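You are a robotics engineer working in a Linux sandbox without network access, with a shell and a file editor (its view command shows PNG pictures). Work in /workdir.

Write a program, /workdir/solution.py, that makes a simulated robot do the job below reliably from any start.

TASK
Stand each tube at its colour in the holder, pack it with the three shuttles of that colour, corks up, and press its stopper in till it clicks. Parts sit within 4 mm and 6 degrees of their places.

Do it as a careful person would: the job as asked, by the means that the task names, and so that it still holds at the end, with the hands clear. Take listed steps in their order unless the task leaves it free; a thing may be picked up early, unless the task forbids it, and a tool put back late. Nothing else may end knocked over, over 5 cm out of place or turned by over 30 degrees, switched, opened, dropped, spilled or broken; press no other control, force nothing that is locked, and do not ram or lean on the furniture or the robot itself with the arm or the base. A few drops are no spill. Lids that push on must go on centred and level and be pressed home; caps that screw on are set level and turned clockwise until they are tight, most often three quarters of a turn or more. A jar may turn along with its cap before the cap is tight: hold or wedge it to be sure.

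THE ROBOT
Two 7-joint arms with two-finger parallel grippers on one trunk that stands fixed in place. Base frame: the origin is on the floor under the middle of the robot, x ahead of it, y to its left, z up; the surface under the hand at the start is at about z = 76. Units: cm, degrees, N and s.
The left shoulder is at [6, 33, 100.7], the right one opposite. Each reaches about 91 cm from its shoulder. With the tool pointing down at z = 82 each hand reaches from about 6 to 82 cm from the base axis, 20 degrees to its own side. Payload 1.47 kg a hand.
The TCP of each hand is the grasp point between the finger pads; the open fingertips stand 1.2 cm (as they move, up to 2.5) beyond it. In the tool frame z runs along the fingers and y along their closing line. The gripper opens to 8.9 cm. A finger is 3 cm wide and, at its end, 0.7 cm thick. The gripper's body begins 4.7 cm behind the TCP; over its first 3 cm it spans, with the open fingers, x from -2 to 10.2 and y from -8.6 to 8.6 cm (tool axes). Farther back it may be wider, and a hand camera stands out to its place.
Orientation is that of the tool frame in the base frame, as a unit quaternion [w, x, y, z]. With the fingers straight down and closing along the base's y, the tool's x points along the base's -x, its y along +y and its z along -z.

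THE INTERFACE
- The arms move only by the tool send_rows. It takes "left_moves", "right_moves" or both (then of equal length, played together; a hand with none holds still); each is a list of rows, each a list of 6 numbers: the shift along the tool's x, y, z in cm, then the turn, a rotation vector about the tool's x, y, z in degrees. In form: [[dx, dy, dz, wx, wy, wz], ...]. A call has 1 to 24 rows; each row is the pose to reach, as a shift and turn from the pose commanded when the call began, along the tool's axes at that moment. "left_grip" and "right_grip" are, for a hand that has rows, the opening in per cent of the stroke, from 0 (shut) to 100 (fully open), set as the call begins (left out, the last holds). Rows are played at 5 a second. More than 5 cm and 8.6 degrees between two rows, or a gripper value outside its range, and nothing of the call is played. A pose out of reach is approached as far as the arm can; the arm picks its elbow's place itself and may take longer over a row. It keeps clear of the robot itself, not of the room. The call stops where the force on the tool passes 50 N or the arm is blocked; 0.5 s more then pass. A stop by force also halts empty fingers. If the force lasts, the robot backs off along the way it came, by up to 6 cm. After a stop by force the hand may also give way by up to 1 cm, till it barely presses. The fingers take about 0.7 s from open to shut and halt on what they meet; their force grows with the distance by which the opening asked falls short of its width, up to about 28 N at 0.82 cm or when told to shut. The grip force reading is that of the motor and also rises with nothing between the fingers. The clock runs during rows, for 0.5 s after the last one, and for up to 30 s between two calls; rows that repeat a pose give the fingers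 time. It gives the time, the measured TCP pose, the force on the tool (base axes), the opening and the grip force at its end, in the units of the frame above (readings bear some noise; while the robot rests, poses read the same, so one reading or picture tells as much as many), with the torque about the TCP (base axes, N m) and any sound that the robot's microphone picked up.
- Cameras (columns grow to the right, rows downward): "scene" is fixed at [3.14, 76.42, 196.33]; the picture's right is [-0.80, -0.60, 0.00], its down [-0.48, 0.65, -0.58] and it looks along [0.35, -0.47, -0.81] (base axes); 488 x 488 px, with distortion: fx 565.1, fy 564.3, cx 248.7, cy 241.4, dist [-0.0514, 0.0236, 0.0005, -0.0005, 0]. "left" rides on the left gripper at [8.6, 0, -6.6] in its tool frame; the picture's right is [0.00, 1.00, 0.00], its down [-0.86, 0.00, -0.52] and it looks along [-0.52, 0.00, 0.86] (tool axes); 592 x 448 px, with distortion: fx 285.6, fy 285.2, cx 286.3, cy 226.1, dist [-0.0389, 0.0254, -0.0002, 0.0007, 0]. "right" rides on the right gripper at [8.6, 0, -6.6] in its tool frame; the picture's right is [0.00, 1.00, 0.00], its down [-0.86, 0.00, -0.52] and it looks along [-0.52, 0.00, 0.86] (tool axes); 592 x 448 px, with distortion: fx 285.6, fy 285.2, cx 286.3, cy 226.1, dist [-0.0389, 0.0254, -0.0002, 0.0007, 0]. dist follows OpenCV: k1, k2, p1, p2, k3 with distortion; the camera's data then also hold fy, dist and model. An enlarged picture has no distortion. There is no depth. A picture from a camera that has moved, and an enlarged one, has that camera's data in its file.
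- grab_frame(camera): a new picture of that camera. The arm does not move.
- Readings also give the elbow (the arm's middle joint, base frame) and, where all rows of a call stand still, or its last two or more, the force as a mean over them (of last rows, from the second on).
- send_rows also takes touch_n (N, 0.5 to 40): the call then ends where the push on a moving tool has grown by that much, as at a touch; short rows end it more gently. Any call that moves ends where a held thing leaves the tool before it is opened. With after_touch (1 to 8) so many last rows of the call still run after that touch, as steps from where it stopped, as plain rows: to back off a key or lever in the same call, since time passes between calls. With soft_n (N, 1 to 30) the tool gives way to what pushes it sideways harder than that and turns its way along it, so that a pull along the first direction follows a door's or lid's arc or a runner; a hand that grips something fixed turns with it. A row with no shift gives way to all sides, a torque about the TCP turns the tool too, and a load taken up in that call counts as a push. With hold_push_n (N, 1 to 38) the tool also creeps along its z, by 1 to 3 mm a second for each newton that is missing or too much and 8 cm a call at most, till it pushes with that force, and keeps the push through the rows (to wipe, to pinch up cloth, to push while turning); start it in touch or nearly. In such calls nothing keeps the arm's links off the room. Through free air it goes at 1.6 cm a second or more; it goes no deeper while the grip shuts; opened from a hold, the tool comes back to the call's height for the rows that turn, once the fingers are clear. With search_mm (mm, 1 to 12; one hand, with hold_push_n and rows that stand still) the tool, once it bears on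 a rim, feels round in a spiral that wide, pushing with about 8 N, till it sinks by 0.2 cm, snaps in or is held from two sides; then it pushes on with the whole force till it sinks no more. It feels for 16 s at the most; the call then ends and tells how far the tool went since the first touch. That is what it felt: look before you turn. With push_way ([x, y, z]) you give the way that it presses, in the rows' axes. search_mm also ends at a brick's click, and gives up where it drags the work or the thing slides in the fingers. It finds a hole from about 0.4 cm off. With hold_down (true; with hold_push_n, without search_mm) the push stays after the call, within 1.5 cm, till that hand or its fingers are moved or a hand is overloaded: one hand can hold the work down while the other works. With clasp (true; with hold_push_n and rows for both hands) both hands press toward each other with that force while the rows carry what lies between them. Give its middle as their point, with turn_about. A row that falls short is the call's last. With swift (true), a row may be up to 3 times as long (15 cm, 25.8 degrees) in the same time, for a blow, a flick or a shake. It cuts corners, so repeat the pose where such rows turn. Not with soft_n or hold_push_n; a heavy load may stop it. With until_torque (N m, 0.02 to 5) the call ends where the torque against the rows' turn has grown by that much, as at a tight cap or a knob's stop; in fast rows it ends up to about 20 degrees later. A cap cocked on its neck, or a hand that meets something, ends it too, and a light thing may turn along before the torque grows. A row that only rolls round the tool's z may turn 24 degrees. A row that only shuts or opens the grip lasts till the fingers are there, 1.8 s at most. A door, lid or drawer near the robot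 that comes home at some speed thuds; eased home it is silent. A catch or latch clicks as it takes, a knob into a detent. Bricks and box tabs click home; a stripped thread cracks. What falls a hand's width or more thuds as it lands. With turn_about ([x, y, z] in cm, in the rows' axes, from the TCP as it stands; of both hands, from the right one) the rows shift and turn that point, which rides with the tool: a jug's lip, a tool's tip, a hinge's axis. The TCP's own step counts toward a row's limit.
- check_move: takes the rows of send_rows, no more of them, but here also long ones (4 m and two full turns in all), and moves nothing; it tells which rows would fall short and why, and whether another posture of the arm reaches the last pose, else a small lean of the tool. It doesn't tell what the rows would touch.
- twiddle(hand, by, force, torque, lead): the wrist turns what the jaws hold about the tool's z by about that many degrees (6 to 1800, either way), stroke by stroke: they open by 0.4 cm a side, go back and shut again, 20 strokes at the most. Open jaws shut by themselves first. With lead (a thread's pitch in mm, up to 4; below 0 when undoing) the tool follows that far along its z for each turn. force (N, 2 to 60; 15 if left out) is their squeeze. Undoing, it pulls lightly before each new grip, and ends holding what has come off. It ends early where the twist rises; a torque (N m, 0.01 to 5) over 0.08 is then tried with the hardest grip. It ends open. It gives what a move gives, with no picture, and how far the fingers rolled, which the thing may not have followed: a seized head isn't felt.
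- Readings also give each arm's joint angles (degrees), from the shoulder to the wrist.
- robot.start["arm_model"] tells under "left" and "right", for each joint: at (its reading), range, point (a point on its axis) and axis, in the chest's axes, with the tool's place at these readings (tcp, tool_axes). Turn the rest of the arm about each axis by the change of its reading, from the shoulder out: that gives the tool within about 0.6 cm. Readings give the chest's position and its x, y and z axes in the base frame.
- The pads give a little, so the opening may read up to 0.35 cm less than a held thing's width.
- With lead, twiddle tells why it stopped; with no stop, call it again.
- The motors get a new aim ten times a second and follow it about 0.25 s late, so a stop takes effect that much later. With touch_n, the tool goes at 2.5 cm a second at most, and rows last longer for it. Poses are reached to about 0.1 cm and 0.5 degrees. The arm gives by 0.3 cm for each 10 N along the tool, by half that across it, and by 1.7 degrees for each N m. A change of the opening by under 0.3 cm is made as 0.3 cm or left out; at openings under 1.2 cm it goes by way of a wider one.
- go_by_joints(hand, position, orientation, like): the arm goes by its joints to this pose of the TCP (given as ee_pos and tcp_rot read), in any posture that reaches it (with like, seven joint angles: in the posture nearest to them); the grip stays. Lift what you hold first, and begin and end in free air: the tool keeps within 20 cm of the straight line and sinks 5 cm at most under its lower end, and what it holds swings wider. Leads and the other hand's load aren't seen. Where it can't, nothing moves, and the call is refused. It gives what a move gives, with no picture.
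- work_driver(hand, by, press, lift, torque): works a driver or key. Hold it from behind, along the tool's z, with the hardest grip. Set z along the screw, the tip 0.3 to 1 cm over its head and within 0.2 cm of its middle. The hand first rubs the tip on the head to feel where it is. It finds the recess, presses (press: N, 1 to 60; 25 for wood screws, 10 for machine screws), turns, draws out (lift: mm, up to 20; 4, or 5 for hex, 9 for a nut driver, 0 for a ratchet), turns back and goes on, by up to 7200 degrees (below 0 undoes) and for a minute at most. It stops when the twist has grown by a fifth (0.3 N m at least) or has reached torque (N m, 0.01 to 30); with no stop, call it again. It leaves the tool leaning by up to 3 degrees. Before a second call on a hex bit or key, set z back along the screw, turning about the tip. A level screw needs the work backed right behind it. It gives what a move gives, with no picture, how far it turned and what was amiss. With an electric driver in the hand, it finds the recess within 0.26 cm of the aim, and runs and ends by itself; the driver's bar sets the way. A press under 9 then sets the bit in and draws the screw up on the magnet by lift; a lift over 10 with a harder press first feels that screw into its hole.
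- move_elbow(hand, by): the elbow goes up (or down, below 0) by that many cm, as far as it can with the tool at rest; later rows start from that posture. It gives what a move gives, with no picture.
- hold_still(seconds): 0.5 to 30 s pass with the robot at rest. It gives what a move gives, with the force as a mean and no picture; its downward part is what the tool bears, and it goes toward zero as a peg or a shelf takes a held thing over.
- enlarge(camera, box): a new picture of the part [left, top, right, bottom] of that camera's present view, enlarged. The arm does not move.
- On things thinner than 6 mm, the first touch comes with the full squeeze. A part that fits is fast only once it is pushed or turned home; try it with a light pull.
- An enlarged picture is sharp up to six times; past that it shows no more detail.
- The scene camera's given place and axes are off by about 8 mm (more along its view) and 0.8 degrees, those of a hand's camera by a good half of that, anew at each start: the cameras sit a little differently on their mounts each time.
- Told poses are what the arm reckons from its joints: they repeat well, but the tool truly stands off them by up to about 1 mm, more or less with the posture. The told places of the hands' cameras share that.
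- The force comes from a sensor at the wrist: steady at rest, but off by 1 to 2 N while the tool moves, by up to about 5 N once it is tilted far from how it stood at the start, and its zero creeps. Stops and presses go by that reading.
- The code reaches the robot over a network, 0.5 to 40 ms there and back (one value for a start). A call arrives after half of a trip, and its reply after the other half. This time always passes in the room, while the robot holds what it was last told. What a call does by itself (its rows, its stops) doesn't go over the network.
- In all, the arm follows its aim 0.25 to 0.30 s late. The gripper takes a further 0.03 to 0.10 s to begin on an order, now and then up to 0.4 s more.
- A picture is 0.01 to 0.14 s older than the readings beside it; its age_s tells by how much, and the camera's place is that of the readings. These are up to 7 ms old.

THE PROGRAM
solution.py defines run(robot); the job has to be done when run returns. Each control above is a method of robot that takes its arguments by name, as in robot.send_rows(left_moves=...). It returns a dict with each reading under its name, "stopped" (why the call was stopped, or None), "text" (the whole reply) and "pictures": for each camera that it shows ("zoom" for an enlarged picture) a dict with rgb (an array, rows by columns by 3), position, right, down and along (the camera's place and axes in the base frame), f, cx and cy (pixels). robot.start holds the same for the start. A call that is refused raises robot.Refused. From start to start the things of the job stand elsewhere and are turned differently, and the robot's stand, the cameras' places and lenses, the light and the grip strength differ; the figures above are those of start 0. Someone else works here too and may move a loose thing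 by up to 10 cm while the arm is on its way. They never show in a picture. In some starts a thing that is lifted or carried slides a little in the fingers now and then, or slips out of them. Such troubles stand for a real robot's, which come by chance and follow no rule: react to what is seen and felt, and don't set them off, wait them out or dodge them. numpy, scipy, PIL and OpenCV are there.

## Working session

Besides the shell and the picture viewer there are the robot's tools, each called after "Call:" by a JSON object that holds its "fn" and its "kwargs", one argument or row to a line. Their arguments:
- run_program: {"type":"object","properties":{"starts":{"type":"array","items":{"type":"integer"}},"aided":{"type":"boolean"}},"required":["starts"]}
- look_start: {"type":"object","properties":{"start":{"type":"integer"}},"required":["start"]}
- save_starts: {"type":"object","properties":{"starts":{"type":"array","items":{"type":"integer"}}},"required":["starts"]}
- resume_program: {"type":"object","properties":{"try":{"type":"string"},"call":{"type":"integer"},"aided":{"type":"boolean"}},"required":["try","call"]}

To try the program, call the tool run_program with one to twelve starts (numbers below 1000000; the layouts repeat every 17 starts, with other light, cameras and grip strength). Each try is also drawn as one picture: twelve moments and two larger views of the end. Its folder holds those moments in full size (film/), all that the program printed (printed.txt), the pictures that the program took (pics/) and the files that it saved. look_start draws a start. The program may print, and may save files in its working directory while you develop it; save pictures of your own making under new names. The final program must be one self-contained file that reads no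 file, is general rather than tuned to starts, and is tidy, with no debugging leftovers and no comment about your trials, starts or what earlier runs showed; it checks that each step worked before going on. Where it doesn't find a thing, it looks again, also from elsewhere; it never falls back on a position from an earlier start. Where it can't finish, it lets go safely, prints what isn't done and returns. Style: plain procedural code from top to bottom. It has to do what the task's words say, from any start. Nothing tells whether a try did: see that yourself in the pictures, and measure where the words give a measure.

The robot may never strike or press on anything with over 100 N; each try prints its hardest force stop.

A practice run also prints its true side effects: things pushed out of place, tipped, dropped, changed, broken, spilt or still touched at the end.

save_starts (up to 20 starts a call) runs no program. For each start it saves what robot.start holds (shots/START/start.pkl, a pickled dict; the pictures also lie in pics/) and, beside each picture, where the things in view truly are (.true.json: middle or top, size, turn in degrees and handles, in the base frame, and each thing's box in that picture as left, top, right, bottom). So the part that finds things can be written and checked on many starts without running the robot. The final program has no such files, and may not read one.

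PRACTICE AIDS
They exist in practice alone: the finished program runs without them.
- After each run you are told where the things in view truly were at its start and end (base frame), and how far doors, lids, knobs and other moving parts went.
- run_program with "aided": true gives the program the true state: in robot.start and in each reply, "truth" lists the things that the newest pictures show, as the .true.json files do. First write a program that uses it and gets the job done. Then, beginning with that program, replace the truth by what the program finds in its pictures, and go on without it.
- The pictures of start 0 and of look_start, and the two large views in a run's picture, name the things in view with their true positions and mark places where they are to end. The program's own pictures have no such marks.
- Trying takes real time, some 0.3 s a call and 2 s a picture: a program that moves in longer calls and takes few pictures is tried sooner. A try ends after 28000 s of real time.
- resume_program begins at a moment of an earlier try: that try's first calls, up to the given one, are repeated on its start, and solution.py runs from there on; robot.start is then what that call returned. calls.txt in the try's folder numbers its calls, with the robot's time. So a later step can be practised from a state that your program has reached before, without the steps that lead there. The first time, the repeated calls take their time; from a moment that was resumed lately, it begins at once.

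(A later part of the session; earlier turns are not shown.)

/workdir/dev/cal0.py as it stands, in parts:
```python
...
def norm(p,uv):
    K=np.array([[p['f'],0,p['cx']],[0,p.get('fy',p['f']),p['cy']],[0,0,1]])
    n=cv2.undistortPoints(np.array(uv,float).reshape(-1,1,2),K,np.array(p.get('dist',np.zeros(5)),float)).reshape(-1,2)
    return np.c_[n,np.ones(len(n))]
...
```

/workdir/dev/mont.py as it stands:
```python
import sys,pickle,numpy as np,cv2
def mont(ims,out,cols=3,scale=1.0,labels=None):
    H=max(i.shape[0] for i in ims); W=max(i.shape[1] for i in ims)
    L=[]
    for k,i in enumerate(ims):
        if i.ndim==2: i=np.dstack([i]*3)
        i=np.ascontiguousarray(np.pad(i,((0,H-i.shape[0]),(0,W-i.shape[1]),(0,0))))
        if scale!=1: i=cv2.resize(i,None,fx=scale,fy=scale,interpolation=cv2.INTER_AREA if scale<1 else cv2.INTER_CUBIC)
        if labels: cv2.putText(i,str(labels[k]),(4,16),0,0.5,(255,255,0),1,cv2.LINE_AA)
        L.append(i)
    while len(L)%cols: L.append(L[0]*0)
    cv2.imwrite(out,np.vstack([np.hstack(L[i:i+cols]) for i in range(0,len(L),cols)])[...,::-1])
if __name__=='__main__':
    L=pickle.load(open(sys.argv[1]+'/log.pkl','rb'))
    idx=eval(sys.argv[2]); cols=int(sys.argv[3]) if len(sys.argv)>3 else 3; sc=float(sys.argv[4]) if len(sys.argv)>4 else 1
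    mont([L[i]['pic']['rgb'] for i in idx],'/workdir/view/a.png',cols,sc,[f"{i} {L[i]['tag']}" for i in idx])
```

View /workdir/view/a.png

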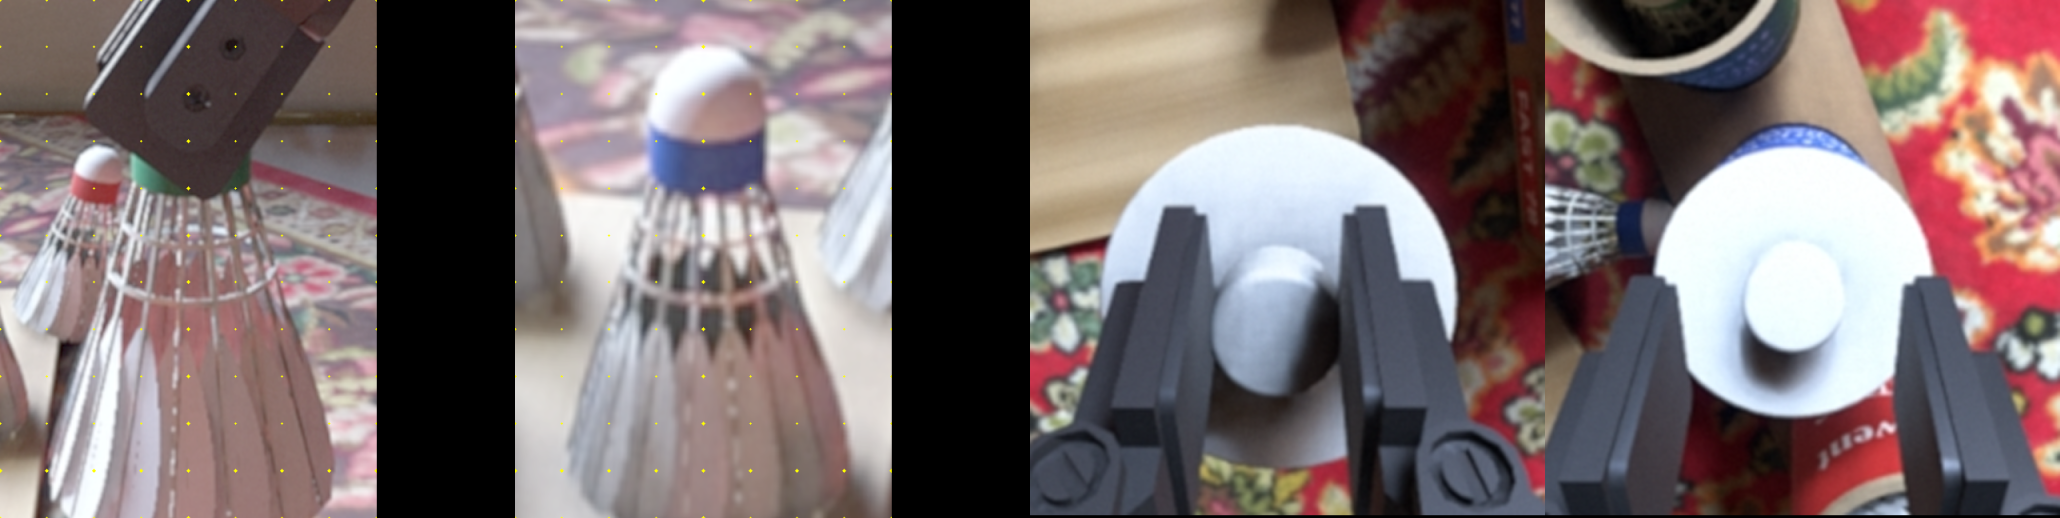

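```bash
cd /workdir/dev; cat > base1.py <<'E'
import numpy as np, cv2, pickle
from scipy.spatial.transform import Rotation as Rot
LOG=[]
NOW={}
AIM={}
UP=np.array([0,0,1.0])
SH={'left':np.array([6,33,100.7]),'right':np.array([6,-33,100.7])}
OUT=[]
def say(*a): OUT.append(' '.join(str(x) for x in a))
def head(h,p): return np.degrees(np.arctan2(p[1]-SH[h][1],p[0]-SH[h][0]))
def frame(psi,th):
    psi,th=np.radians([psi,th])
    z=np.array([np.sin(th)*np.cos(psi),np.sin(th)*np.sin(psi),-np.cos(th)])
    x=np.array([np.cos(th)*np.cos(psi),np.cos(th)*np.sin(psi),np.sin(th)])
    return np.column_stack([x,np.cross(z,x),z])
def note(r):
    NOW.update({k:v for k,v in r.items() if k!='pictures'}); return r
def pose(h):
    w,x,y,z=NOW[h+'_tcp_rot']
    return np.array(NOW[h+'_ee_pos'],float),Rot.from_quat([x,y,z,w]).as_matrix()
def move(robot,h,p,R=None,grip=None,step=4.5,turn=8.0,rest=1,**kw):
    p0,R0=AIM[h]; p=np.array(p,float)
    if R is None: R=R0
    d=R0.T@(p-p0); w=Rot.from_matrix(R0.T@R).as_rotvec(degrees=True)
    n=int(np.ceil(max(np.linalg.norm(d)/step,np.linalg.norm(w)/turn,1)))
    if n>20:
        move(robot,h,(p0+p)/2,R0@Rot.from_rotvec(w/2,degrees=True).as_matrix(),grip,step,turn,0,**kw)
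        return move(robot,h,p,R,grip,step,turn,rest,**kw)
    rows=[list(np.r_[d,w]*(i+1)/n) for i in range(n)]
    rows+=[rows[-1]]*rest
    a={h+'_moves':rows}
    if grip is not None: a[h+'_grip']=grip
    r=note(robot.send_rows(**a,**kw))
    AIM[h]=(p,R)
    if r['stopped']:
        say('STOP',r['stopped'])
        AIM[h]=(pose(h)[0],R if 'row\'s line' in r['stopped'] else pose(h)[1])
    elif np.linalg.norm(pose(h)[0]-p)>0.25: say('OFF',p,pose(h)[0],r['text'][-300:])
    return r
def snap(robot,h,tag,box=None):
    r=note(robot.grab_frame(camera=h) if box is None else robot.enlarge(camera=h,box=box))
    pic=r['pictures'][h if box is None else 'zoom']
    LOG.append(dict(tag=tag,cam=h,pic=pic,now=dict(NOW),aim=AIM.get(h)))
    return pic
def dump():
    pickle.dump(LOG,open('log.pkl','wb')); open('out.txt','w').write('\n'.join(OUT)+'\n')
def show(h,s=''):
    p,R=pose(h)
    say(s,'t',NOW['time'],p,'F',NOW[h+'_contact_force'],'op',NOW[h+'_opening'],NOW[h+'_gripper_force'])
def things(name):
    return [t for t in NOW['truth'] if name in t['name']]
def unfold(robot):
    note(robot.start)
    for h,s in (('left',1),('right',-1)):
        AIM[h]=pose(h)
        p=AIM[h][0]
        move(robot,h,[p[0],p[1],110],rest=0); move(robot,h,[42,40*s,110],rest=0)
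        R=frame(0,20); p=np.array([42,40*s,110.])
        note(robot.go_by_joints(hand=h,position=list(p),orientation=[float(v) for v in np.roll(Rot.from_matrix(R).as_quat(),1)],like=[-10,-30,0,135,0,55,0]))
        AIM[h]=(p,R); show(h,'unfolded'); say(NOW[h+'_joint angles'])
SURVEY=[(42,40,110,0,20),(58,44,110,30,35),(64,26,110,-5,30),(60,4,108,-20,40),(48,14,110,-40,25)]
E
cat > ex5.py <<'E'
def run(robot):
    unfold(robot)
    T=list(NOW['truth'])
    for h,s in (('left',1),('right',-1)):
        for x,y,z,psi,th in SURVEY:
            move(robot,h,[x,y*s,z],frame(psi*s,th),rest=2); snap(robot,h,'cal')
        if h=='left':
            H=[t for t in T if 'holder' in t['name']][0]
            ts=[t for t in T if 'short' in t['name']]
            st=sorted([t for t in T if 'stopper' in t['name']],key=lambda t:-t['tilt'])
            goals=[(ts[2],100,30,95),(st[0],98,25,50),(st[1],98,25,50)]
        else:
            sh=sorted([t for t in T if 'shuttle' in t['name']],key=lambda t:-t['tilt'])
            goals=[(sh[0],93,35,55),(sh[1],93,35,55),(sh[5],93,35,55)]
        for t,z,th,g in goals:
            c=np.array(t['centre']); R=frame(head(h,c),th); f=np.array([R[0,0],R[1,0],0]); f/=np.linalg.norm(f)
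            p=np.array([c[0],c[1],z])-(9 if 'shuttle' in t['name'] else 6)*f
            move(robot,h,[p[0],p[1],max(z,100)],R,grip=g,rest=0); move(robot,h,p,R,rest=2); snap(robot,h,'near '+t['name'])
            LOG[-1]['thing']=t
            p=p+(8 if 'shuttle' in t['name'] else 5)*f
            move(robot,h,p,R,rest=2); snap(robot,h,'above '+t['name'],[148,120,444,344])
            LOG[-1]['thing']=t
            move(robot,h,[p[0],p[1],max(z,100)],R,rest=0)
        move(robot,h,[42,40*s,110],frame(0,20),grip=100)
    dump()
E
cat base1.py ex5.py > ../solution.py
```

```text
(no output)
```

Call:
{"fn": "run_program", "kwargs": {
  "starts": [0,1,2,4,5,6,7,9,10,11,13,15],
  "aided": true
}}

```text
start 0: the program ran to its end; ended at 65 s after 64 calls; force stops 0; side effects: none; picture: runs/008_start0/film.png
truly, at the start (base frame, cm): tube holder middle [54.4, 13.9, 77.8], turned 166.0 degrees; short green tube middle [58.8, 31.8, 84.4], turned -88.0 degrees; green-band shuttle middle [51.8, -11.7, 81.1], turned 86.0 degrees; green-band shuttle middle [58.6, -27.8, 81.1], turned 86.0 degrees; green-band shuttle middle [66.9, -20.5, 81.1], turned 86.0 degrees; short blue tube middle [58.1, 54.5, 84.4], turned 178.0 degrees; blue-band shuttle middle [51.3, -19.5, 81.1], turned 86.0 degrees; blue-band shuttle middle [59.6, -12.2, 81.1], turned 86.0 degrees; blue-band shuttle middle [66.6, -30.1, 81.1], turned 99.0 degrees; short red tube middle [58.5, 41.3, 84.4], turned -88.0 degrees; red-band shuttle middle [46.0, -30.1, 80.8], turned 112.0 degrees; red-band shuttle middle [59.1, -20.0, 81.1], turned 86.0 degrees; red-band shuttle middle [67.4, -12.7, 81.1], turned 86.0 degrees; white tube stopper middle [46.1, 55.5, 77.9], turned 176.0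 degrees; white tube stopper middle [49.8, 41.0, 78.0], turned 92.0 degrees; white tube stopper middle [47.0, 28.3, 78.0], turned -107.0 degrees
truly, at the end (base frame, cm): tube holder middle [54.4, 13.9, 77.8], turned 166.0 degrees; short green tube middle [58.8, 31.8, 84.4], turned -88.0 degrees; green-band shuttle middle [51.8, -11.7, 81.1], turned 86.0 degrees; green-band shuttle middle [58.6, -27.8, 81.1], turned 86.0 degrees; green-band shuttle middle [66.9, -20.5, 81.1], turned 86.0 degrees; short blue tube middle [58.1, 54.5, 84.4], turned 178.0 degrees; blue-band shuttle middle [51.3, -19.5, 81.1], turned 86.0 degrees; blue-band shuttle middle [59.6, -12.2, 81.1], turned 86.0 degrees; blue-band shuttle middle [66.6, -30.1, 81.1], turned 99.0 degrees; short red tube middle [58.5, 41.3, 84.4], turned -88.0 degrees; red-band shuttle middle [46.0, -30.1, 80.8], turned 112.0 degrees; red-band shuttle middle [59.1, -20.0, 81.1], turned 86.0 degrees; red-band shuttle middle [67.4, -12.7, 81.1], turned 86.0 degrees; white tube stopper middle [46.1, 55.5, 77.9], turned 176.0 degrees; white tube stopper middle [49.8, 41.0, 78.0], turned 92.0 degrees; white tube stopper middle [47.0, 28.3, 78.0], turned -107.0 degrees

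start 1: the program ran to its end; ended at 68 s after 64 calls; force stops 0; side effects: none; picture: runs/008_start1/film.png
truly, at the start (base frame, cm): tube holder middle [59.1, 1.7, 77.8], turned 168.0 degrees; short green tube middle [63.8, 28.4, 84.4], turned -88.0 degrees; green-band shuttle middle [55.2, -14.3, 81.1], turned 6.0 degrees; green-band shuttle middle [64.6, -32.4, 81.1], turned 93.0 degrees; green-band shuttle middle [72.0, -24.2, 81.1], turned 93.0 degrees; short blue tube middle [63.1, 47.4, 84.4], turned -88.0 degrees; blue-band shuttle middle [56.5, -28.1, 81.1], turned 4.0 degrees; blue-band shuttle middle [63.6, -13.1, 81.1], turned 3.0 degrees; blue-band shuttle middle [73.3, -37.5, 80.9], turned 63.0 degrees; short red tube middle [63.4, 37.9, 84.4], turned -88.0 degrees; red-band shuttle middle [53.1, -36.5, 80.8], turned 88.0 degrees; red-band shuttle middle [64.2, -24.6, 81.1], turned 93.0 degrees; red-band shuttle middle [74.4, -13.5, 80.9], turned 100.0 degrees; white tube stopper middle [50.8, 50.7, 78.0], turned -162.0 degrees; white tube stopper middle [54.8, 37.6, 78.0], turned 92.0 degrees; white tube stopper middle [53.7, 25.4, 78.0], turned -57.0 degrees
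truly, at the end (base frame, cm): tube holder middle [59.1, 1.7, 77.8], turned 168.0 degrees; short green tube middle [63.8, 28.4, 84.4], turned -88.0 degrees; green-band shuttle middle [55.2, -14.3, 81.1], turned 6.0 degrees; green-band shuttle middle [64.6, -32.4, 81.1], turned 93.0 degrees; green-band shuttle middle [72.0, -24.2, 81.1], turned 93.0 degrees; short blue tube middle [63.1, 47.4, 84.4], turned -88.0 degrees; blue-band shuttle middle [56.5, -28.1, 81.1], turned 4.0 degrees; blue-band shuttle middle [63.6, -13.1, 81.1], turned 3.0 degrees; blue-band shuttle middle [73.3, -37.5, 80.9], turned 63.0 degrees; short red tube middle [63.4, 37.9, 84.4], turned -88.0 degrees; red-band shuttle middle [53.1, -36.5, 80.8], turned 88.0 degrees; red-band shuttle middle [64.2, -24.6, 81.1], turned 93.0 degrees; red-band shuttle middle [74.4, -13.5, 80.9], turned 100.0 degrees; white tube stopper middle [50.8, 50.7, 78.0], turned -162.0 degrees; white tube stopper middle [54.8, 37.6, 78.0], turned 92.0 degrees; white tube stopper middle [53.7, 25.4, 78.0], turned -57.0 degrees

start 2: the program ran to its end; ended at 69 s after 64 calls; force stops 0; side effects: none; picture: runs/008_start2/film.png
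truly, at the start (base frame, cm): tube holder middle [65.9, -0.8, 77.8], turned 85.0 degrees; short green tube middle [68.1, 22.2, 84.4], turned -90.0 degrees; green-band shuttle middle [60.2, -21.7, 81.1], turned 90.0 degrees; green-band shuttle middle [68.0, -37.3, 81.1], turned 90.0 degrees; green-band shuttle middle [75.8, -29.5, 81.1], turned 90.0 degrees; short blue tube middle [68.3, 41.2, 84.4], turned -90.0 degrees; blue-band shuttle middle [60.2, -29.5, 81.1], turned 90.0 degrees; blue-band shuttle middle [68.0, -21.7, 81.1], turned 90.0 degrees; blue-band shuttle middle [79.8, -39.5, 80.9], turned -157.0 degrees; short red tube middle [68.2, 31.7, 84.4], turned -90.0 degrees; red-band shuttle middle [60.2, -37.3, 81.1], turned 90.0 degrees; red-band shuttle middle [68.0, -29.5, 81.1], turned 90.0 degrees; red-band shuttle middle [75.8, -21.7, 81.1], turned 90.0 degrees; white tube stopper middle [58.6, 45.9, 77.9], turned -17.0 degrees; white tube stopper middle [59.5, 31.7, 78.0], turned 90.0 degrees; white tube stopper middle [55.6, 20.7, 78.0], turned -64.0 degrees
truly, at the end (base frame, cm): tube holder middle [65.9, -0.8, 77.8], turned 85.0 degrees; short green tube middle [68.1, 22.2, 84.4], turned -90.0 degrees; green-band shuttle middle [60.2, -21.7, 81.1], turned 90.0 degrees; green-band shuttle middle [68.0, -37.3, 81.1], turned 90.0 degrees; green-band shuttle middle [75.8, -29.5, 81.1], turned 90.0 degrees; short blue tube middle [68.3, 41.2, 84.4], turned -90.0 degrees; blue-band shuttle middle [60.2, -29.5, 81.1], turned 90.0 degrees; blue-band shuttle middle [68.0, -21.7, 81.1], turned 90.0 degrees; blue-band shuttle middle [79.8, -39.5, 80.9], turned -157.0 degrees; short red tube middle [68.2, 31.7, 84.4], turned -90.0 degrees; red-band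 shuttle middle [60.2, -37.3, 81.1], turned 90.0 degrees; red-band shuttle middle [68.0, -29.5, 81.1], turned 90.0 degrees; red-band shuttle middle [75.8, -21.7, 81.1], turned 90.0 degrees; white tube stopper middle [58.6, 45.9, 77.9], turned -17.0 degrees; white tube stopper middle [59.5, 31.7, 78.0], turned 90.0 degrees; white tube stopper middle [55.6, 20.7, 78.0], turned -64.0 degrees

start 4: the program ran to its end; ended at 71 s after 64 calls; force stops 0; side effects: none; picture: runs/008_start4/film.png
truly, at the start (base frame, cm): tube holder middle [52.8, 1.4, 77.8], turned 163.0 degrees; short green tube middle [59.7, 21.1, 84.4], turned -87.0 degrees; green-band shuttle middle [46.1, -20.0, 80.9], turned 131.0 degrees; green-band shuttle middle [58.9, -37.2, 81.1], turned 88.0 degrees; green-band shuttle middle [66.9, -29.6, 81.1], turned 88.0 degrees; short blue tube middle [58.7, 40.1, 84.4], turned -87.0 degrees; blue-band shuttle middle [50.6, -32.8, 81.1], turned 5.0 degrees; blue-band shuttle middle [59.4, -21.6, 81.1], turned 88.0 degrees; blue-band shuttle middle [66.7, -37.4, 81.1], turned 88.0 degrees; short red tube middle [59.2, 30.6, 84.4], turned -87.0 degrees; red-band shuttle middle [49.0, -41.6, 80.9], turned -14.0 degrees; red-band shuttle middle [59.1, -29.4, 81.1], turned 88.0 degrees; red-band shuttle middle [68.5, -21.8, 81.1], turned 175.0 degrees; white tube stopper middle [45.6, 41.2, 78.0], turned -83.0 degrees; white tube stopper middle [50.5, 30.2, 78.0], turned 93.0 degrees; white tube stopper middle [48.0, 18.5, 78.0], turned 37.0 degrees
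truly, at the end (base frame, cm): tube holder middle [52.8, 1.4, 77.8], turned 163.0 degrees; short green tube middle [59.7, 21.1, 84.4], turned -87.0 degrees; green-band shuttle middle [46.1, -20.0, 80.9], turned 131.0 degrees; green-band shuttle middle [58.9, -37.2, 81.1], turned 88.0 degrees; green-band shuttle middle [66.9, -29.6, 81.1], turned 88.0 degrees; short blue tube middle [58.7, 40.1, 84.4], turned -87.0 degrees; blue-band shuttle middle [50.6, -32.8, 81.1], turned 5.0 degrees; blue-band shuttle middle [59.4, -21.6, 81.1], turned 88.0 degrees; blue-band shuttle middle [66.7, -37.4, 81.1], turned 88.0 degrees; short red tube middle [59.2, 30.6, 84.4], turned -87.0 degrees; red-band shuttle middle [49.0, -41.6, 80.9], turned -14.0 degrees; red-band shuttle middle [59.1, -29.4, 81.1], turned 88.0 degrees; red-band shuttle middle [68.5, -21.8, 81.1], turned 175.0 degrees; white tube stopper middle [45.6, 41.2, 78.0], turned -83.0 degrees; white tube stopper middle [50.5, 30.2, 78.0], turned 93.0 degrees; white tube stopper middle [48.0, 18.5, 78.0], turned 37.0 degrees

start 5: the program ran to its end; ended at 64 s after 64 calls; force stops 0; side effects: none; picture: runs/008_start5/film.png
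truly, at the start (base frame, cm): tube holder middle [53.1, 3.0, 77.8], turned -6.0 degrees; short green tube middle [57.6, 21.5, 84.4], turned -7.0 degrees; green-band shuttle middle [50.6, -20.6, 81.1], turned 88.0 degrees; green-band shuttle middle [57.8, -36.4, 81.1], turned 88.0 degrees; green-band shuttle middle [65.9, -28.9, 81.1], turned 88.0 degrees; short blue tube middle [58.8, 41.0, 84.4], turned -90.0 degrees; blue-band shuttle middle [50.3, -28.4, 81.1], turned 88.0 degrees; blue-band shuttle middle [58.4, -20.8, 81.1], turned 88.0 degrees; blue-band shuttle middle [67.3, -42.1, 80.8], turned 35.0 degrees; short red tube middle [58.8, 31.5, 84.4], turned -90.0 degrees; red-band shuttle middle [49.3, -39.7, 81.1], turned 76.0 degrees; red-band shuttle middle [58.1, -28.6, 81.1], turned 88.0 degrees; red-band shuttle middle [66.2, -21.1, 81.1], turned 88.0 degrees; white tube stopper middle [49.1, 45.4, 78.0], turned 133.0 degrees; white tube stopper middle [50.1, 31.5, 78.0], turned 90.0 degrees; white tube stopper middle [47.5, 18.5, 78.0], turned 109.0 degrees
truly, at the end (base frame, cm): tube holder middle [53.1, 3.0, 77.8], turned -6.0 degrees; short green tube middle [57.6, 21.5, 84.4], turned -7.0 degrees; green-band shuttle middle [50.6, -20.6, 81.1], turned 88.0 degrees; green-band shuttle middle [57.8, -36.4, 81.1], turned 88.0 degrees; green-band shuttle middle [65.9, -28.9, 81.1], turned 88.0 degrees; short blue tube middle [58.8, 41.0, 84.4], turned -90.0 degrees; blue-band shuttle middle [50.3, -28.4, 81.1], turned 88.0 degrees; blue-band shuttle middle [58.4, -20.8, 81.1], turned 88.0 degrees; blue-band shuttle middle [67.3, -42.1, 80.8], turned 35.0 degrees; short red tube middle [58.8, 31.5, 84.4], turned -90.0 degrees; red-band shuttle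 middle [49.3, -39.7, 81.1], turned 76.0 degrees; red-band shuttle middle [58.1, -28.6, 81.1], turned 88.0 degrees; red-band shuttle middle [66.2, -21.1, 81.1], turned 88.0 degrees; white tube stopper middle [49.1, 45.4, 78.0], turned 133.0 degrees; white tube stopper middle [50.1, 31.5, 78.0], turned 90.0 degrees; white tube stopper middle [47.5, 18.5, 78.0], turned 109.0 degrees

start 6: the program ran to its end; ended at 63 s after 64 calls; force stops 0; side effects: none; picture: runs/008_start6/film.png
truly, at the start (base frame, cm): tube holder middle [54.9, -1.5, 77.8], turned 3.0 degrees; short green tube middle [58.8, 20.9, 84.4], turned -89.0 degrees; green-band shuttle middle [50.8, -25.1, 81.1], turned -104.0 degrees; green-band shuttle middle [60.1, -42.5, 81.1], turned 93.0 degrees; green-band shuttle middle [67.5, -34.3, 81.1], turned 93.0 degrees; short blue tube middle [58.5, 39.9, 84.4], turned -89.0 degrees; blue-band shuttle middle [51.9, -35.2, 81.1], turned 93.0 degrees; blue-band shuttle middle [59.2, -26.9, 81.1], turned 93.0 degrees; blue-band shuttle middle [67.9, -42.0, 81.1], turned 93.0 degrees; short red tube middle [58.6, 30.4, 84.4], turned -89.0 degrees; red-band shuttle middle [50.9, -43.8, 81.1], turned 152.0 degrees; red-band shuttle middle [59.7, -34.7, 81.1], turned 93.0 degrees; red-band shuttle middle [67.0, -26.5, 81.1], turned 93.0 degrees; white tube stopper middle [46.9, 40.6, 78.0], turned -90.0 degrees; white tube stopper middle [49.9, 30.3, 78.0], turned 91.0 degrees; white tube stopper middle [49.3, 17.7, 78.0], turned -180.0 degrees
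truly, at the end (base frame, cm): tube holder middle [54.9, -1.5, 77.8], turned 3.0 degrees; short green tube middle [58.8, 20.9, 84.4], turned -89.0 degrees; green-band shuttle middle [50.8, -25.1, 81.1], turned -104.0 degrees; green-band shuttle middle [60.1, -42.5, 81.1], turned 93.0 degrees; green-band shuttle middle [67.5, -34.3, 81.1], turned 93.0 degrees; short blue tube middle [58.5, 39.9, 84.4], turned -89.0 degrees; blue-band shuttle middle [51.9, -35.2, 81.1], turned 93.0 degrees; blue-band shuttle middle [59.2, -26.9, 81.1], turned 93.0 degrees; blue-band shuttle middle [67.9, -42.0, 81.1], turned 93.0 degrees; short red tube middle [58.6, 30.4, 84.4], turned -89.0 degrees; red-band shuttle middle [50.9, -43.8, 81.1], turned 152.0 degrees; red-band shuttle middle [59.7, -34.7, 81.1], turned 93.0 degrees; red-band shuttle middle [67.0, -26.5, 81.1], turned 93.0 degrees; white tube stopper middle [46.9, 40.6, 78.0], turned -90.0 degrees; white tube stopper middle [49.9, 30.3, 78.0], turned 91.0 degrees; white tube stopper middle [49.3, 17.7, 78.0], turned -180.0 degrees

start 7: the program ran to its end; ended at 64 s after 64 calls; force stops 0; side effects: none; picture: runs/008_start7/film.png
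truly, at the start (base frame, cm): tube holder middle [57.8, -5.7, 77.8], turned -44.0 degrees; short green tube middle [63.2, 16.8, 84.4], turned -92.0 degrees; green-band shuttle middle [55.2, -26.7, 81.1], turned 90.0 degrees; green-band shuttle middle [63.0, -42.3, 81.1], turned 90.0 degrees; green-band shuttle middle [70.8, -34.5, 81.1], turned 90.0 degrees; short blue tube middle [64.0, 35.7, 84.4], turned -92.0 degrees; blue-band shuttle middle [55.2, -34.5, 81.1], turned 90.0 degrees; blue-band shuttle middle [63.0, -26.7, 81.1], turned 90.0 degrees; blue-band shuttle middle [72.7, -43.0, 81.1], turned 24.0 degrees; short red tube middle [63.6, 26.2, 84.4], turned -92.0 degrees; red-band shuttle middle [55.2, -42.3, 81.1], turned 90.0 degrees; red-band shuttle middle [63.0, -34.5, 81.1], turned 90.0 degrees; red-band shuttle middle [74.0, -26.1, 81.1], turned -100.0 degrees; white tube stopper middle [55.3, 36.1, 78.0], turned 88.0 degrees; white tube stopper middle [51.7, 24.5, 78.0], turned -1.0 degrees; white tube stopper middle [52.1, 14.9, 78.0], turned 163.0 degrees
truly, at the end (base frame, cm): tube holder middle [57.8, -5.7, 77.8], turned -44.0 degrees; short green tube middle [63.2, 16.8, 84.4], turned -92.0 degrees; green-band shuttle middle [55.2, -26.7, 81.1], turned 90.0 degrees; green-band shuttle middle [63.0, -42.3, 81.1], turned 90.0 degrees; green-band shuttle middle [70.8, -34.5, 81.1], turned 90.0 degrees; short blue tube middle [64.0, 35.7, 84.4], turned -92.0 degrees; blue-band shuttle middle [55.2, -34.5, 81.1], turned 90.0 degrees; blue-band shuttle middle [63.0, -26.7, 81.1], turned 90.0 degrees; blue-band shuttle middle [72.7, -43.0, 81.1], turned 24.0 degrees; short red tube middle [63.6, 26.2, 84.4], turned -92.0 degrees; red-band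 shuttle middle [55.2, -42.3, 81.1], turned 90.0 degrees; red-band shuttle middle [63.0, -34.5, 81.1], turned 90.0 degrees; white tube stopper middle [55.3, 36.1, 78.0], turned 88.0 degrees; white tube stopper middle [51.7, 24.5, 78.0], turned -1.0 degrees; white tube stopper middle [52.1, 14.9, 78.0], turned 163.0 degrees; shuttle board middle [63.0, -34.5, 76.4], turned -90.0 degrees

start 9: the program ran to its end; ended at 69 s after 64 calls; force stops 0; side effects: none; picture: runs/008_start9/film.png
truly, at the start (base frame, cm): tube holder middle [63.3, 15.2, 77.8], turned -151.0 degrees; short green tube middle [68.5, 36.6, 84.4], turned -91.0 degrees; green-band shuttle middle [60.4, -5.0, 81.1], turned 7.0 degrees; green-band shuttle middle [68.0, -22.3, 81.1], turned 90.0 degrees; green-band shuttle middle [75.8, -14.5, 81.1], turned 90.0 degrees; short blue tube middle [68.8, 55.5, 84.4], turned -91.0 degrees; blue-band shuttle middle [58.5, -15.9, 81.1], turned -32.0 degrees; blue-band shuttle middle [68.0, -6.7, 81.1], turned 90.0 degrees; blue-band shuttle middle [78.5, -27.0, 80.8], turned 100.0 degrees; short red tube middle [68.7, 46.1, 84.4], turned -91.0 degrees; red-band shuttle middle [56.5, -26.1, 80.8], turned 32.0 degrees; red-band shuttle middle [68.0, -14.5, 81.1], turned 90.0 degrees; red-band shuttle middle [79.2, -1.8, 80.8], turned 91.0 degrees; white tube stopper middle [60.1, 55.7, 78.0], turned 89.0 degrees; white tube stopper middle [60.0, 46.2, 78.0], turned 89.0 degrees; white tube stopper middle [59.8, 36.7, 78.0], turned 89.0 degrees
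truly, at the end (base frame, cm): tube holder middle [63.3, 15.2, 77.8], turned -151.0 degrees; short green tube middle [68.5, 36.6, 84.4], turned -91.0 degrees; green-band shuttle middle [60.4, -5.0, 81.1], turned 7.0 degrees; green-band shuttle middle [68.0, -22.3, 81.1], turned 90.0 degrees; green-band shuttle middle [75.8, -14.5, 81.1], turned 90.0 degrees; short blue tube middle [68.8, 55.5, 84.4], turned -91.0 degrees; blue-band shuttle middle [58.5, -15.9, 81.1], turned -32.0 degrees; blue-band shuttle middle [68.0, -6.7, 81.1], turned 90.0 degrees; blue-band shuttle middle [78.5, -27.0, 80.8], turned 100.0 degrees; short red tube middle [68.7, 46.1, 84.4], turned -91.0 degrees; red-band shuttle middle [56.5, -26.1, 80.8], turned 32.0 degrees; red-band shuttle middle [68.0, -14.5, 81.1], turned 90.0 degrees; red-band shuttle middle [79.2, -1.8, 80.8], turned 91.0 degrees; white tube stopper middle [60.1, 55.7, 78.0], turned 89.0 degrees; white tube stopper middle [60.0, 46.2, 78.0], turned 89.0 degrees; white tube stopper middle [59.8, 36.7, 78.0], turned 89.0 degrees

start 10: the program ran to its end; ended at 67 s after 64 calls; force stops 0; side effects: none; picture: runs/008_start10/film.png
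truly, at the start (base frame, cm): tube holder middle [65.6, 0.3, 77.8], turned -174.0 degrees; short green tube middle [68.5, 21.8, 84.4], turned -89.0 degrees; green-band shuttle middle [55.3, -18.5, 80.8], turned 76.0 degrees; green-band shuttle middle [68.0, -37.3, 81.1], turned 90.0 degrees; green-band shuttle middle [78.9, -31.8, 81.1], turned -81.0 degrees; short blue tube middle [68.1, 40.8, 84.4], turned -89.0 degrees; blue-band shuttle middle [60.2, -29.5, 81.1], turned 90.0 degrees; blue-band shuttle middle [65.6, -18.7, 81.1], turned 146.0 degrees; blue-band shuttle middle [79.4, -41.1, 80.8], turned -59.0 degrees; short red tube middle [68.3, 31.3, 84.4], turned -89.0 degrees; red-band shuttle middle [56.7, -41.0, 80.8], turned 29.0 degrees; red-band shuttle middle [68.0, -29.5, 81.1], turned 90.0 degrees; red-band shuttle middle [78.0, -21.6, 81.1], turned -177.0 degrees; white tube stopper middle [59.4, 40.6, 78.0], turned 91.0 degrees; white tube stopper middle [59.6, 31.1, 78.0], turned 91.0 degrees; white tube stopper middle [59.8, 21.6, 78.0], turned 91.0 degrees
truly, at the end (base frame, cm): tube holder middle [65.6, 0.3, 77.8], turned -174.0 degrees; short green tube middle [68.5, 21.8, 84.4], turned -89.0 degrees; green-band shuttle middle [55.3, -18.5, 80.8], turned 76.0 degrees; green-band shuttle middle [68.0, -37.3, 81.1], turned 90.0 degrees; green-band shuttle middle [78.9, -31.8, 81.1], turned -81.0 degrees; short blue tube middle [68.1, 40.8, 84.4], turned -89.0 degrees; blue-band shuttle middle [60.2, -29.5, 81.1], turned 90.0 degrees; blue-band shuttle middle [65.6, -18.7, 81.1], turned 146.0 degrees; blue-band shuttle middle [79.4, -41.1, 80.8], turned -59.0 degrees; short red tube middle [68.3, 31.3, 84.4], turned -89.0 degrees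; red-band shuttle middle [56.7, -41.0, 80.8], turned 29.0 degrees; red-band shuttle middle [68.0, -29.5, 81.1], turned 90.0 degrees; red-band shuttle middle [78.0, -21.6, 81.1], turned -177.0 degrees; white tube stopper middle [59.4, 40.6, 78.0], turned 91.0 degrees; white tube stopper middle [59.6, 31.1, 78.0], turned 91.0 degrees; white tube stopper middle [59.8, 21.6, 78.0], turned 91.0 degrees

start 11: the program ran to its end; ended at 62 s after 64 calls; force stops 0; side effects: none; picture: runs/008_start11/film.png
truly, at the start (base frame, cm): tube holder middle [58.5, 5.2, 77.8], turned 145.0 degrees; short green tube middle [58.9, 25.6, 84.4], turned -88.0 degrees; green-band shuttle middle [47.6, -12.6, 80.9], turned 178.0 degrees; green-band shuttle middle [58.0, -32.3, 81.1], turned 90.0 degrees; green-band shuttle middle [65.8, -24.5, 81.1], turned 90.0 degrees; short blue tube middle [59.8, 44.4, 84.4], turned 5.0 degrees; blue-band shuttle middle [50.2, -24.5, 81.1], turned 90.0 degrees; blue-band shuttle middle [58.0, -16.7, 81.1], turned 90.0 degrees; blue-band shuttle middle [65.8, -32.3, 81.1], turned 90.0 degrees; short red tube middle [58.6, 35.1, 84.4], turned -88.0 degrees; red-band shuttle middle [48.4, -33.3, 81.1], turned -44.0 degrees; red-band shuttle middle [58.0, -24.5, 81.1], turned 90.0 degrees; red-band shuttle middle [65.8, -16.7, 81.1], turned 90.0 degrees; white tube stopper middle [47.1, 45.8, 78.0], turned -135.0 degrees; white tube stopper middle [45.6, 34.7, 78.0], turned -73.0 degrees; white tube stopper middle [50.2, 25.3, 78.0], turned 92.0 degrees
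truly, at the end (base frame, cm): tube holder middle [58.5, 5.2, 77.8], turned 145.0 degrees; short green tube middle [58.9, 25.6, 84.4], turned -88.0 degrees; green-band shuttle middle [47.6, -12.6, 80.9], turned 178.0 degrees; green-band shuttle middle [58.0, -32.3, 81.1], turned 90.0 degrees; green-band shuttle middle [65.8, -24.5, 81.1], turned 90.0 degrees; short blue tube middle [59.8, 44.4, 84.4], turned 5.0 degrees; blue-band shuttle middle [50.2, -24.5, 81.1], turned 90.0 degrees; blue-band shuttle middle [58.0, -16.7, 81.1], turned 90.0 degrees; blue-band shuttle middle [65.8, -32.3, 81.1], turned 90.0 degrees; short red tube middle [58.6, 35.1, 84.4], turned -88.0 degrees; red-band shuttle middle [48.4, -33.3, 81.1], turned -44.0 degrees; red-band shuttle middle [58.0, -24.5, 81.1], turned 90.0 degrees; red-band shuttle middle [65.8, -16.7, 81.1], turned 90.0 degrees; white tube stopper middle [47.1, 45.8, 78.0], turned -135.0 degrees; white tube stopper middle [45.6, 34.7, 78.0], turned -73.0 degrees; white tube stopper middle [50.2, 25.3, 78.0], turned 92.0 degrees

start 13: the program ran to its end; ended at 64 s after 64 calls; force stops 0; side effects: none; picture: runs/008_start13/film.png
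truly, at the start (base frame, cm): tube holder middle [58.4, 12.9, 77.8], turned -153.0 degrees; short green tube middle [64.7, 38.5, 84.4], turned -86.0 degrees; green-band shuttle middle [55.7, -7.7, 81.1], turned 91.0 degrees; green-band shuttle middle [63.9, -23.1, 81.1], turned 91.0 degrees; green-band shuttle middle [71.5, -15.1, 81.1], turned 91.0 degrees; short blue tube middle [63.6, 57.4, 84.4], turned -86.0 degrees; blue-band shuttle middle [53.4, -16.1, 81.1], turned 12.0 degrees; blue-band shuttle middle [63.5, -7.5, 81.1], turned 91.0 degrees; blue-band shuttle middle [73.2, -23.8, 81.1], turned -171.0 degrees; short red tube middle [64.2, 48.0, 84.4], turned -86.0 degrees; red-band shuttle middle [55.1, -27.0, 81.1], turned -164.0 degrees; red-band shuttle middle [63.7, -15.3, 81.1], turned 91.0 degrees; red-band shuttle middle [71.3, -7.3, 81.1], turned 91.0 degrees; white tube stopper middle [54.9, 56.9, 78.0], turned 94.0 degrees; white tube stopper middle [50.7, 47.0, 77.9], turned -60.0 degrees; white tube stopper middle [55.0, 35.3, 78.0], turned -81.0 degrees
truly, at the end (base frame, cm): tube holder middle [58.4, 12.9, 77.8], turned -153.0 degrees; short green tube middle [64.7, 38.5, 84.4], turned -86.0 degrees; green-band shuttle middle [55.7, -7.7, 81.1], turned 91.0 degrees; green-band shuttle middle [63.9, -23.1, 81.1], turned 91.0 degrees; green-band shuttle middle [71.5, -15.1, 81.1], turned 91.0 degrees; short blue tube middle [63.6, 57.4, 84.4], turned -86.0 degrees; blue-band shuttle middle [53.4, -16.1, 81.1], turned 12.0 degrees; blue-band shuttle middle [63.5, -7.5, 81.1], turned 91.0 degrees; blue-band shuttle middle [73.2, -23.8, 81.1], turned -171.0 degrees; short red tube middle [64.2, 48.0, 84.4], turned -86.0 degrees; red-band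 shuttle middle [55.1, -27.0, 81.1], turned -164.0 degrees; red-band shuttle middle [63.7, -15.3, 81.1], turned 91.0 degrees; red-band shuttle middle [71.3, -7.3, 81.1], turned 91.0 degrees; white tube stopper middle [54.9, 56.9, 78.0], turned 94.0 degrees; white tube stopper middle [50.7, 47.0, 77.9], turned -60.0 degrees; white tube stopper middle [55.0, 35.3, 78.0], turned -81.0 degrees

start 15: the program ran to its end; ended at 69 s after 64 calls; force stops 0; side effects: none; picture: runs/008_start15/film.png
truly, at the start (base frame, cm): tube holder middle [65.5, 1.1, 77.8], turned 35.0 degrees; short green tube middle [68.8, 23.7, 84.4], turned -94.0 degrees; green-band shuttle middle [55.9, -17.9, 80.8], turned -151.0 degrees; green-band shuttle middle [68.8, -37.3, 81.1], turned 91.0 degrees; green-band shuttle middle [76.4, -29.4, 81.1], turned 91.0 degrees; short blue tube middle [70.1, 42.7, 84.4], turned -94.0 degrees; blue-band shuttle middle [59.9, -27.5, 81.1], turned -83.0 degrees; blue-band shuttle middle [68.5, -21.7, 81.1], turned 91.0 degrees; blue-band shuttle middle [80.1, -41.9, 80.8], turned 30.0 degrees; short red tube middle [66.6, 32.8, 84.4], turned 168.0 degrees; red-band shuttle middle [61.0, -37.4, 81.1], turned 91.0 degrees; red-band shuttle middle [68.6, -29.5, 81.1], turned 91.0 degrees; red-band shuttle middle [76.3, -21.6, 81.1], turned 91.0 degrees; white tube stopper middle [61.4, 43.3, 78.0], turned 86.0 degrees; white tube stopper middle [57.5, 33.0, 78.0], turned 91.0 degrees; white tube stopper middle [60.1, 24.3, 78.0], turned 86.0 degrees
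truly, at the end (base frame, cm): tube holder middle [65.5, 1.1, 77.8], turned 35.0 degrees; short green tube middle [68.8, 23.7, 84.4], turned -94.0 degrees; green-band shuttle middle [55.9, -17.9, 80.8], turned -151.0 degrees; green-band shuttle middle [68.8, -37.3, 81.1], turned 91.0 degrees; green-band shuttle middle [76.4, -29.4, 81.1], turned 91.0 degrees; short blue tube middle [70.1, 42.7, 84.4], turned -94.0 degrees; blue-band shuttle middle [59.9, -27.5, 81.1], turned -83.0 degrees; blue-band shuttle middle [68.5, -21.7, 81.1], turned 91.0 degrees; blue-band shuttle middle [80.1, -41.9, 80.8], turned 30.0 degrees; short red tube middle [66.6, 32.8, 84.4], turned 168.0 degrees; red-band shuttle middle [61.0, -37.4, 81.1], turned 91.0 degrees; red-band shuttle middle [68.6, -29.5, 81.1], turned 91.0 degrees; red-band shuttle middle [76.3, -21.6, 81.1], turned 91.0 degrees; white tube stopper middle [61.4, 43.3, 78.0], turned 86.0 degrees; white tube stopper middle [57.5, 33.0, 78.0], turned 91.0 degrees; white tube stopper middle [60.1, 24.3, 78.0], turned 86.0 degrees
```

```bash
cd /workdir; grep -h "STOP\|OFF" runs/008*/out.txt | cut -c1-200
python3 - <<'E'
import pickle,sys
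sys.path.insert(0,'dev')
from mont import mont
ims=[];lab=[]
for s,idx in ((4,[2,13,16,17]),(7,[2,13,6,8]),(13,[3,13,18,19])):
    L=pickle.load(open(f'runs/008_start{s}/log.pkl','rb'))
    for i in idx: ims.append(L[i]['pic']['rgb']); lab.append(f"{s}:{i} {L[i]['tag']}")
mont(ims,'view/a.png',4,0.85,lab)
E
```

```text
(no output)
```

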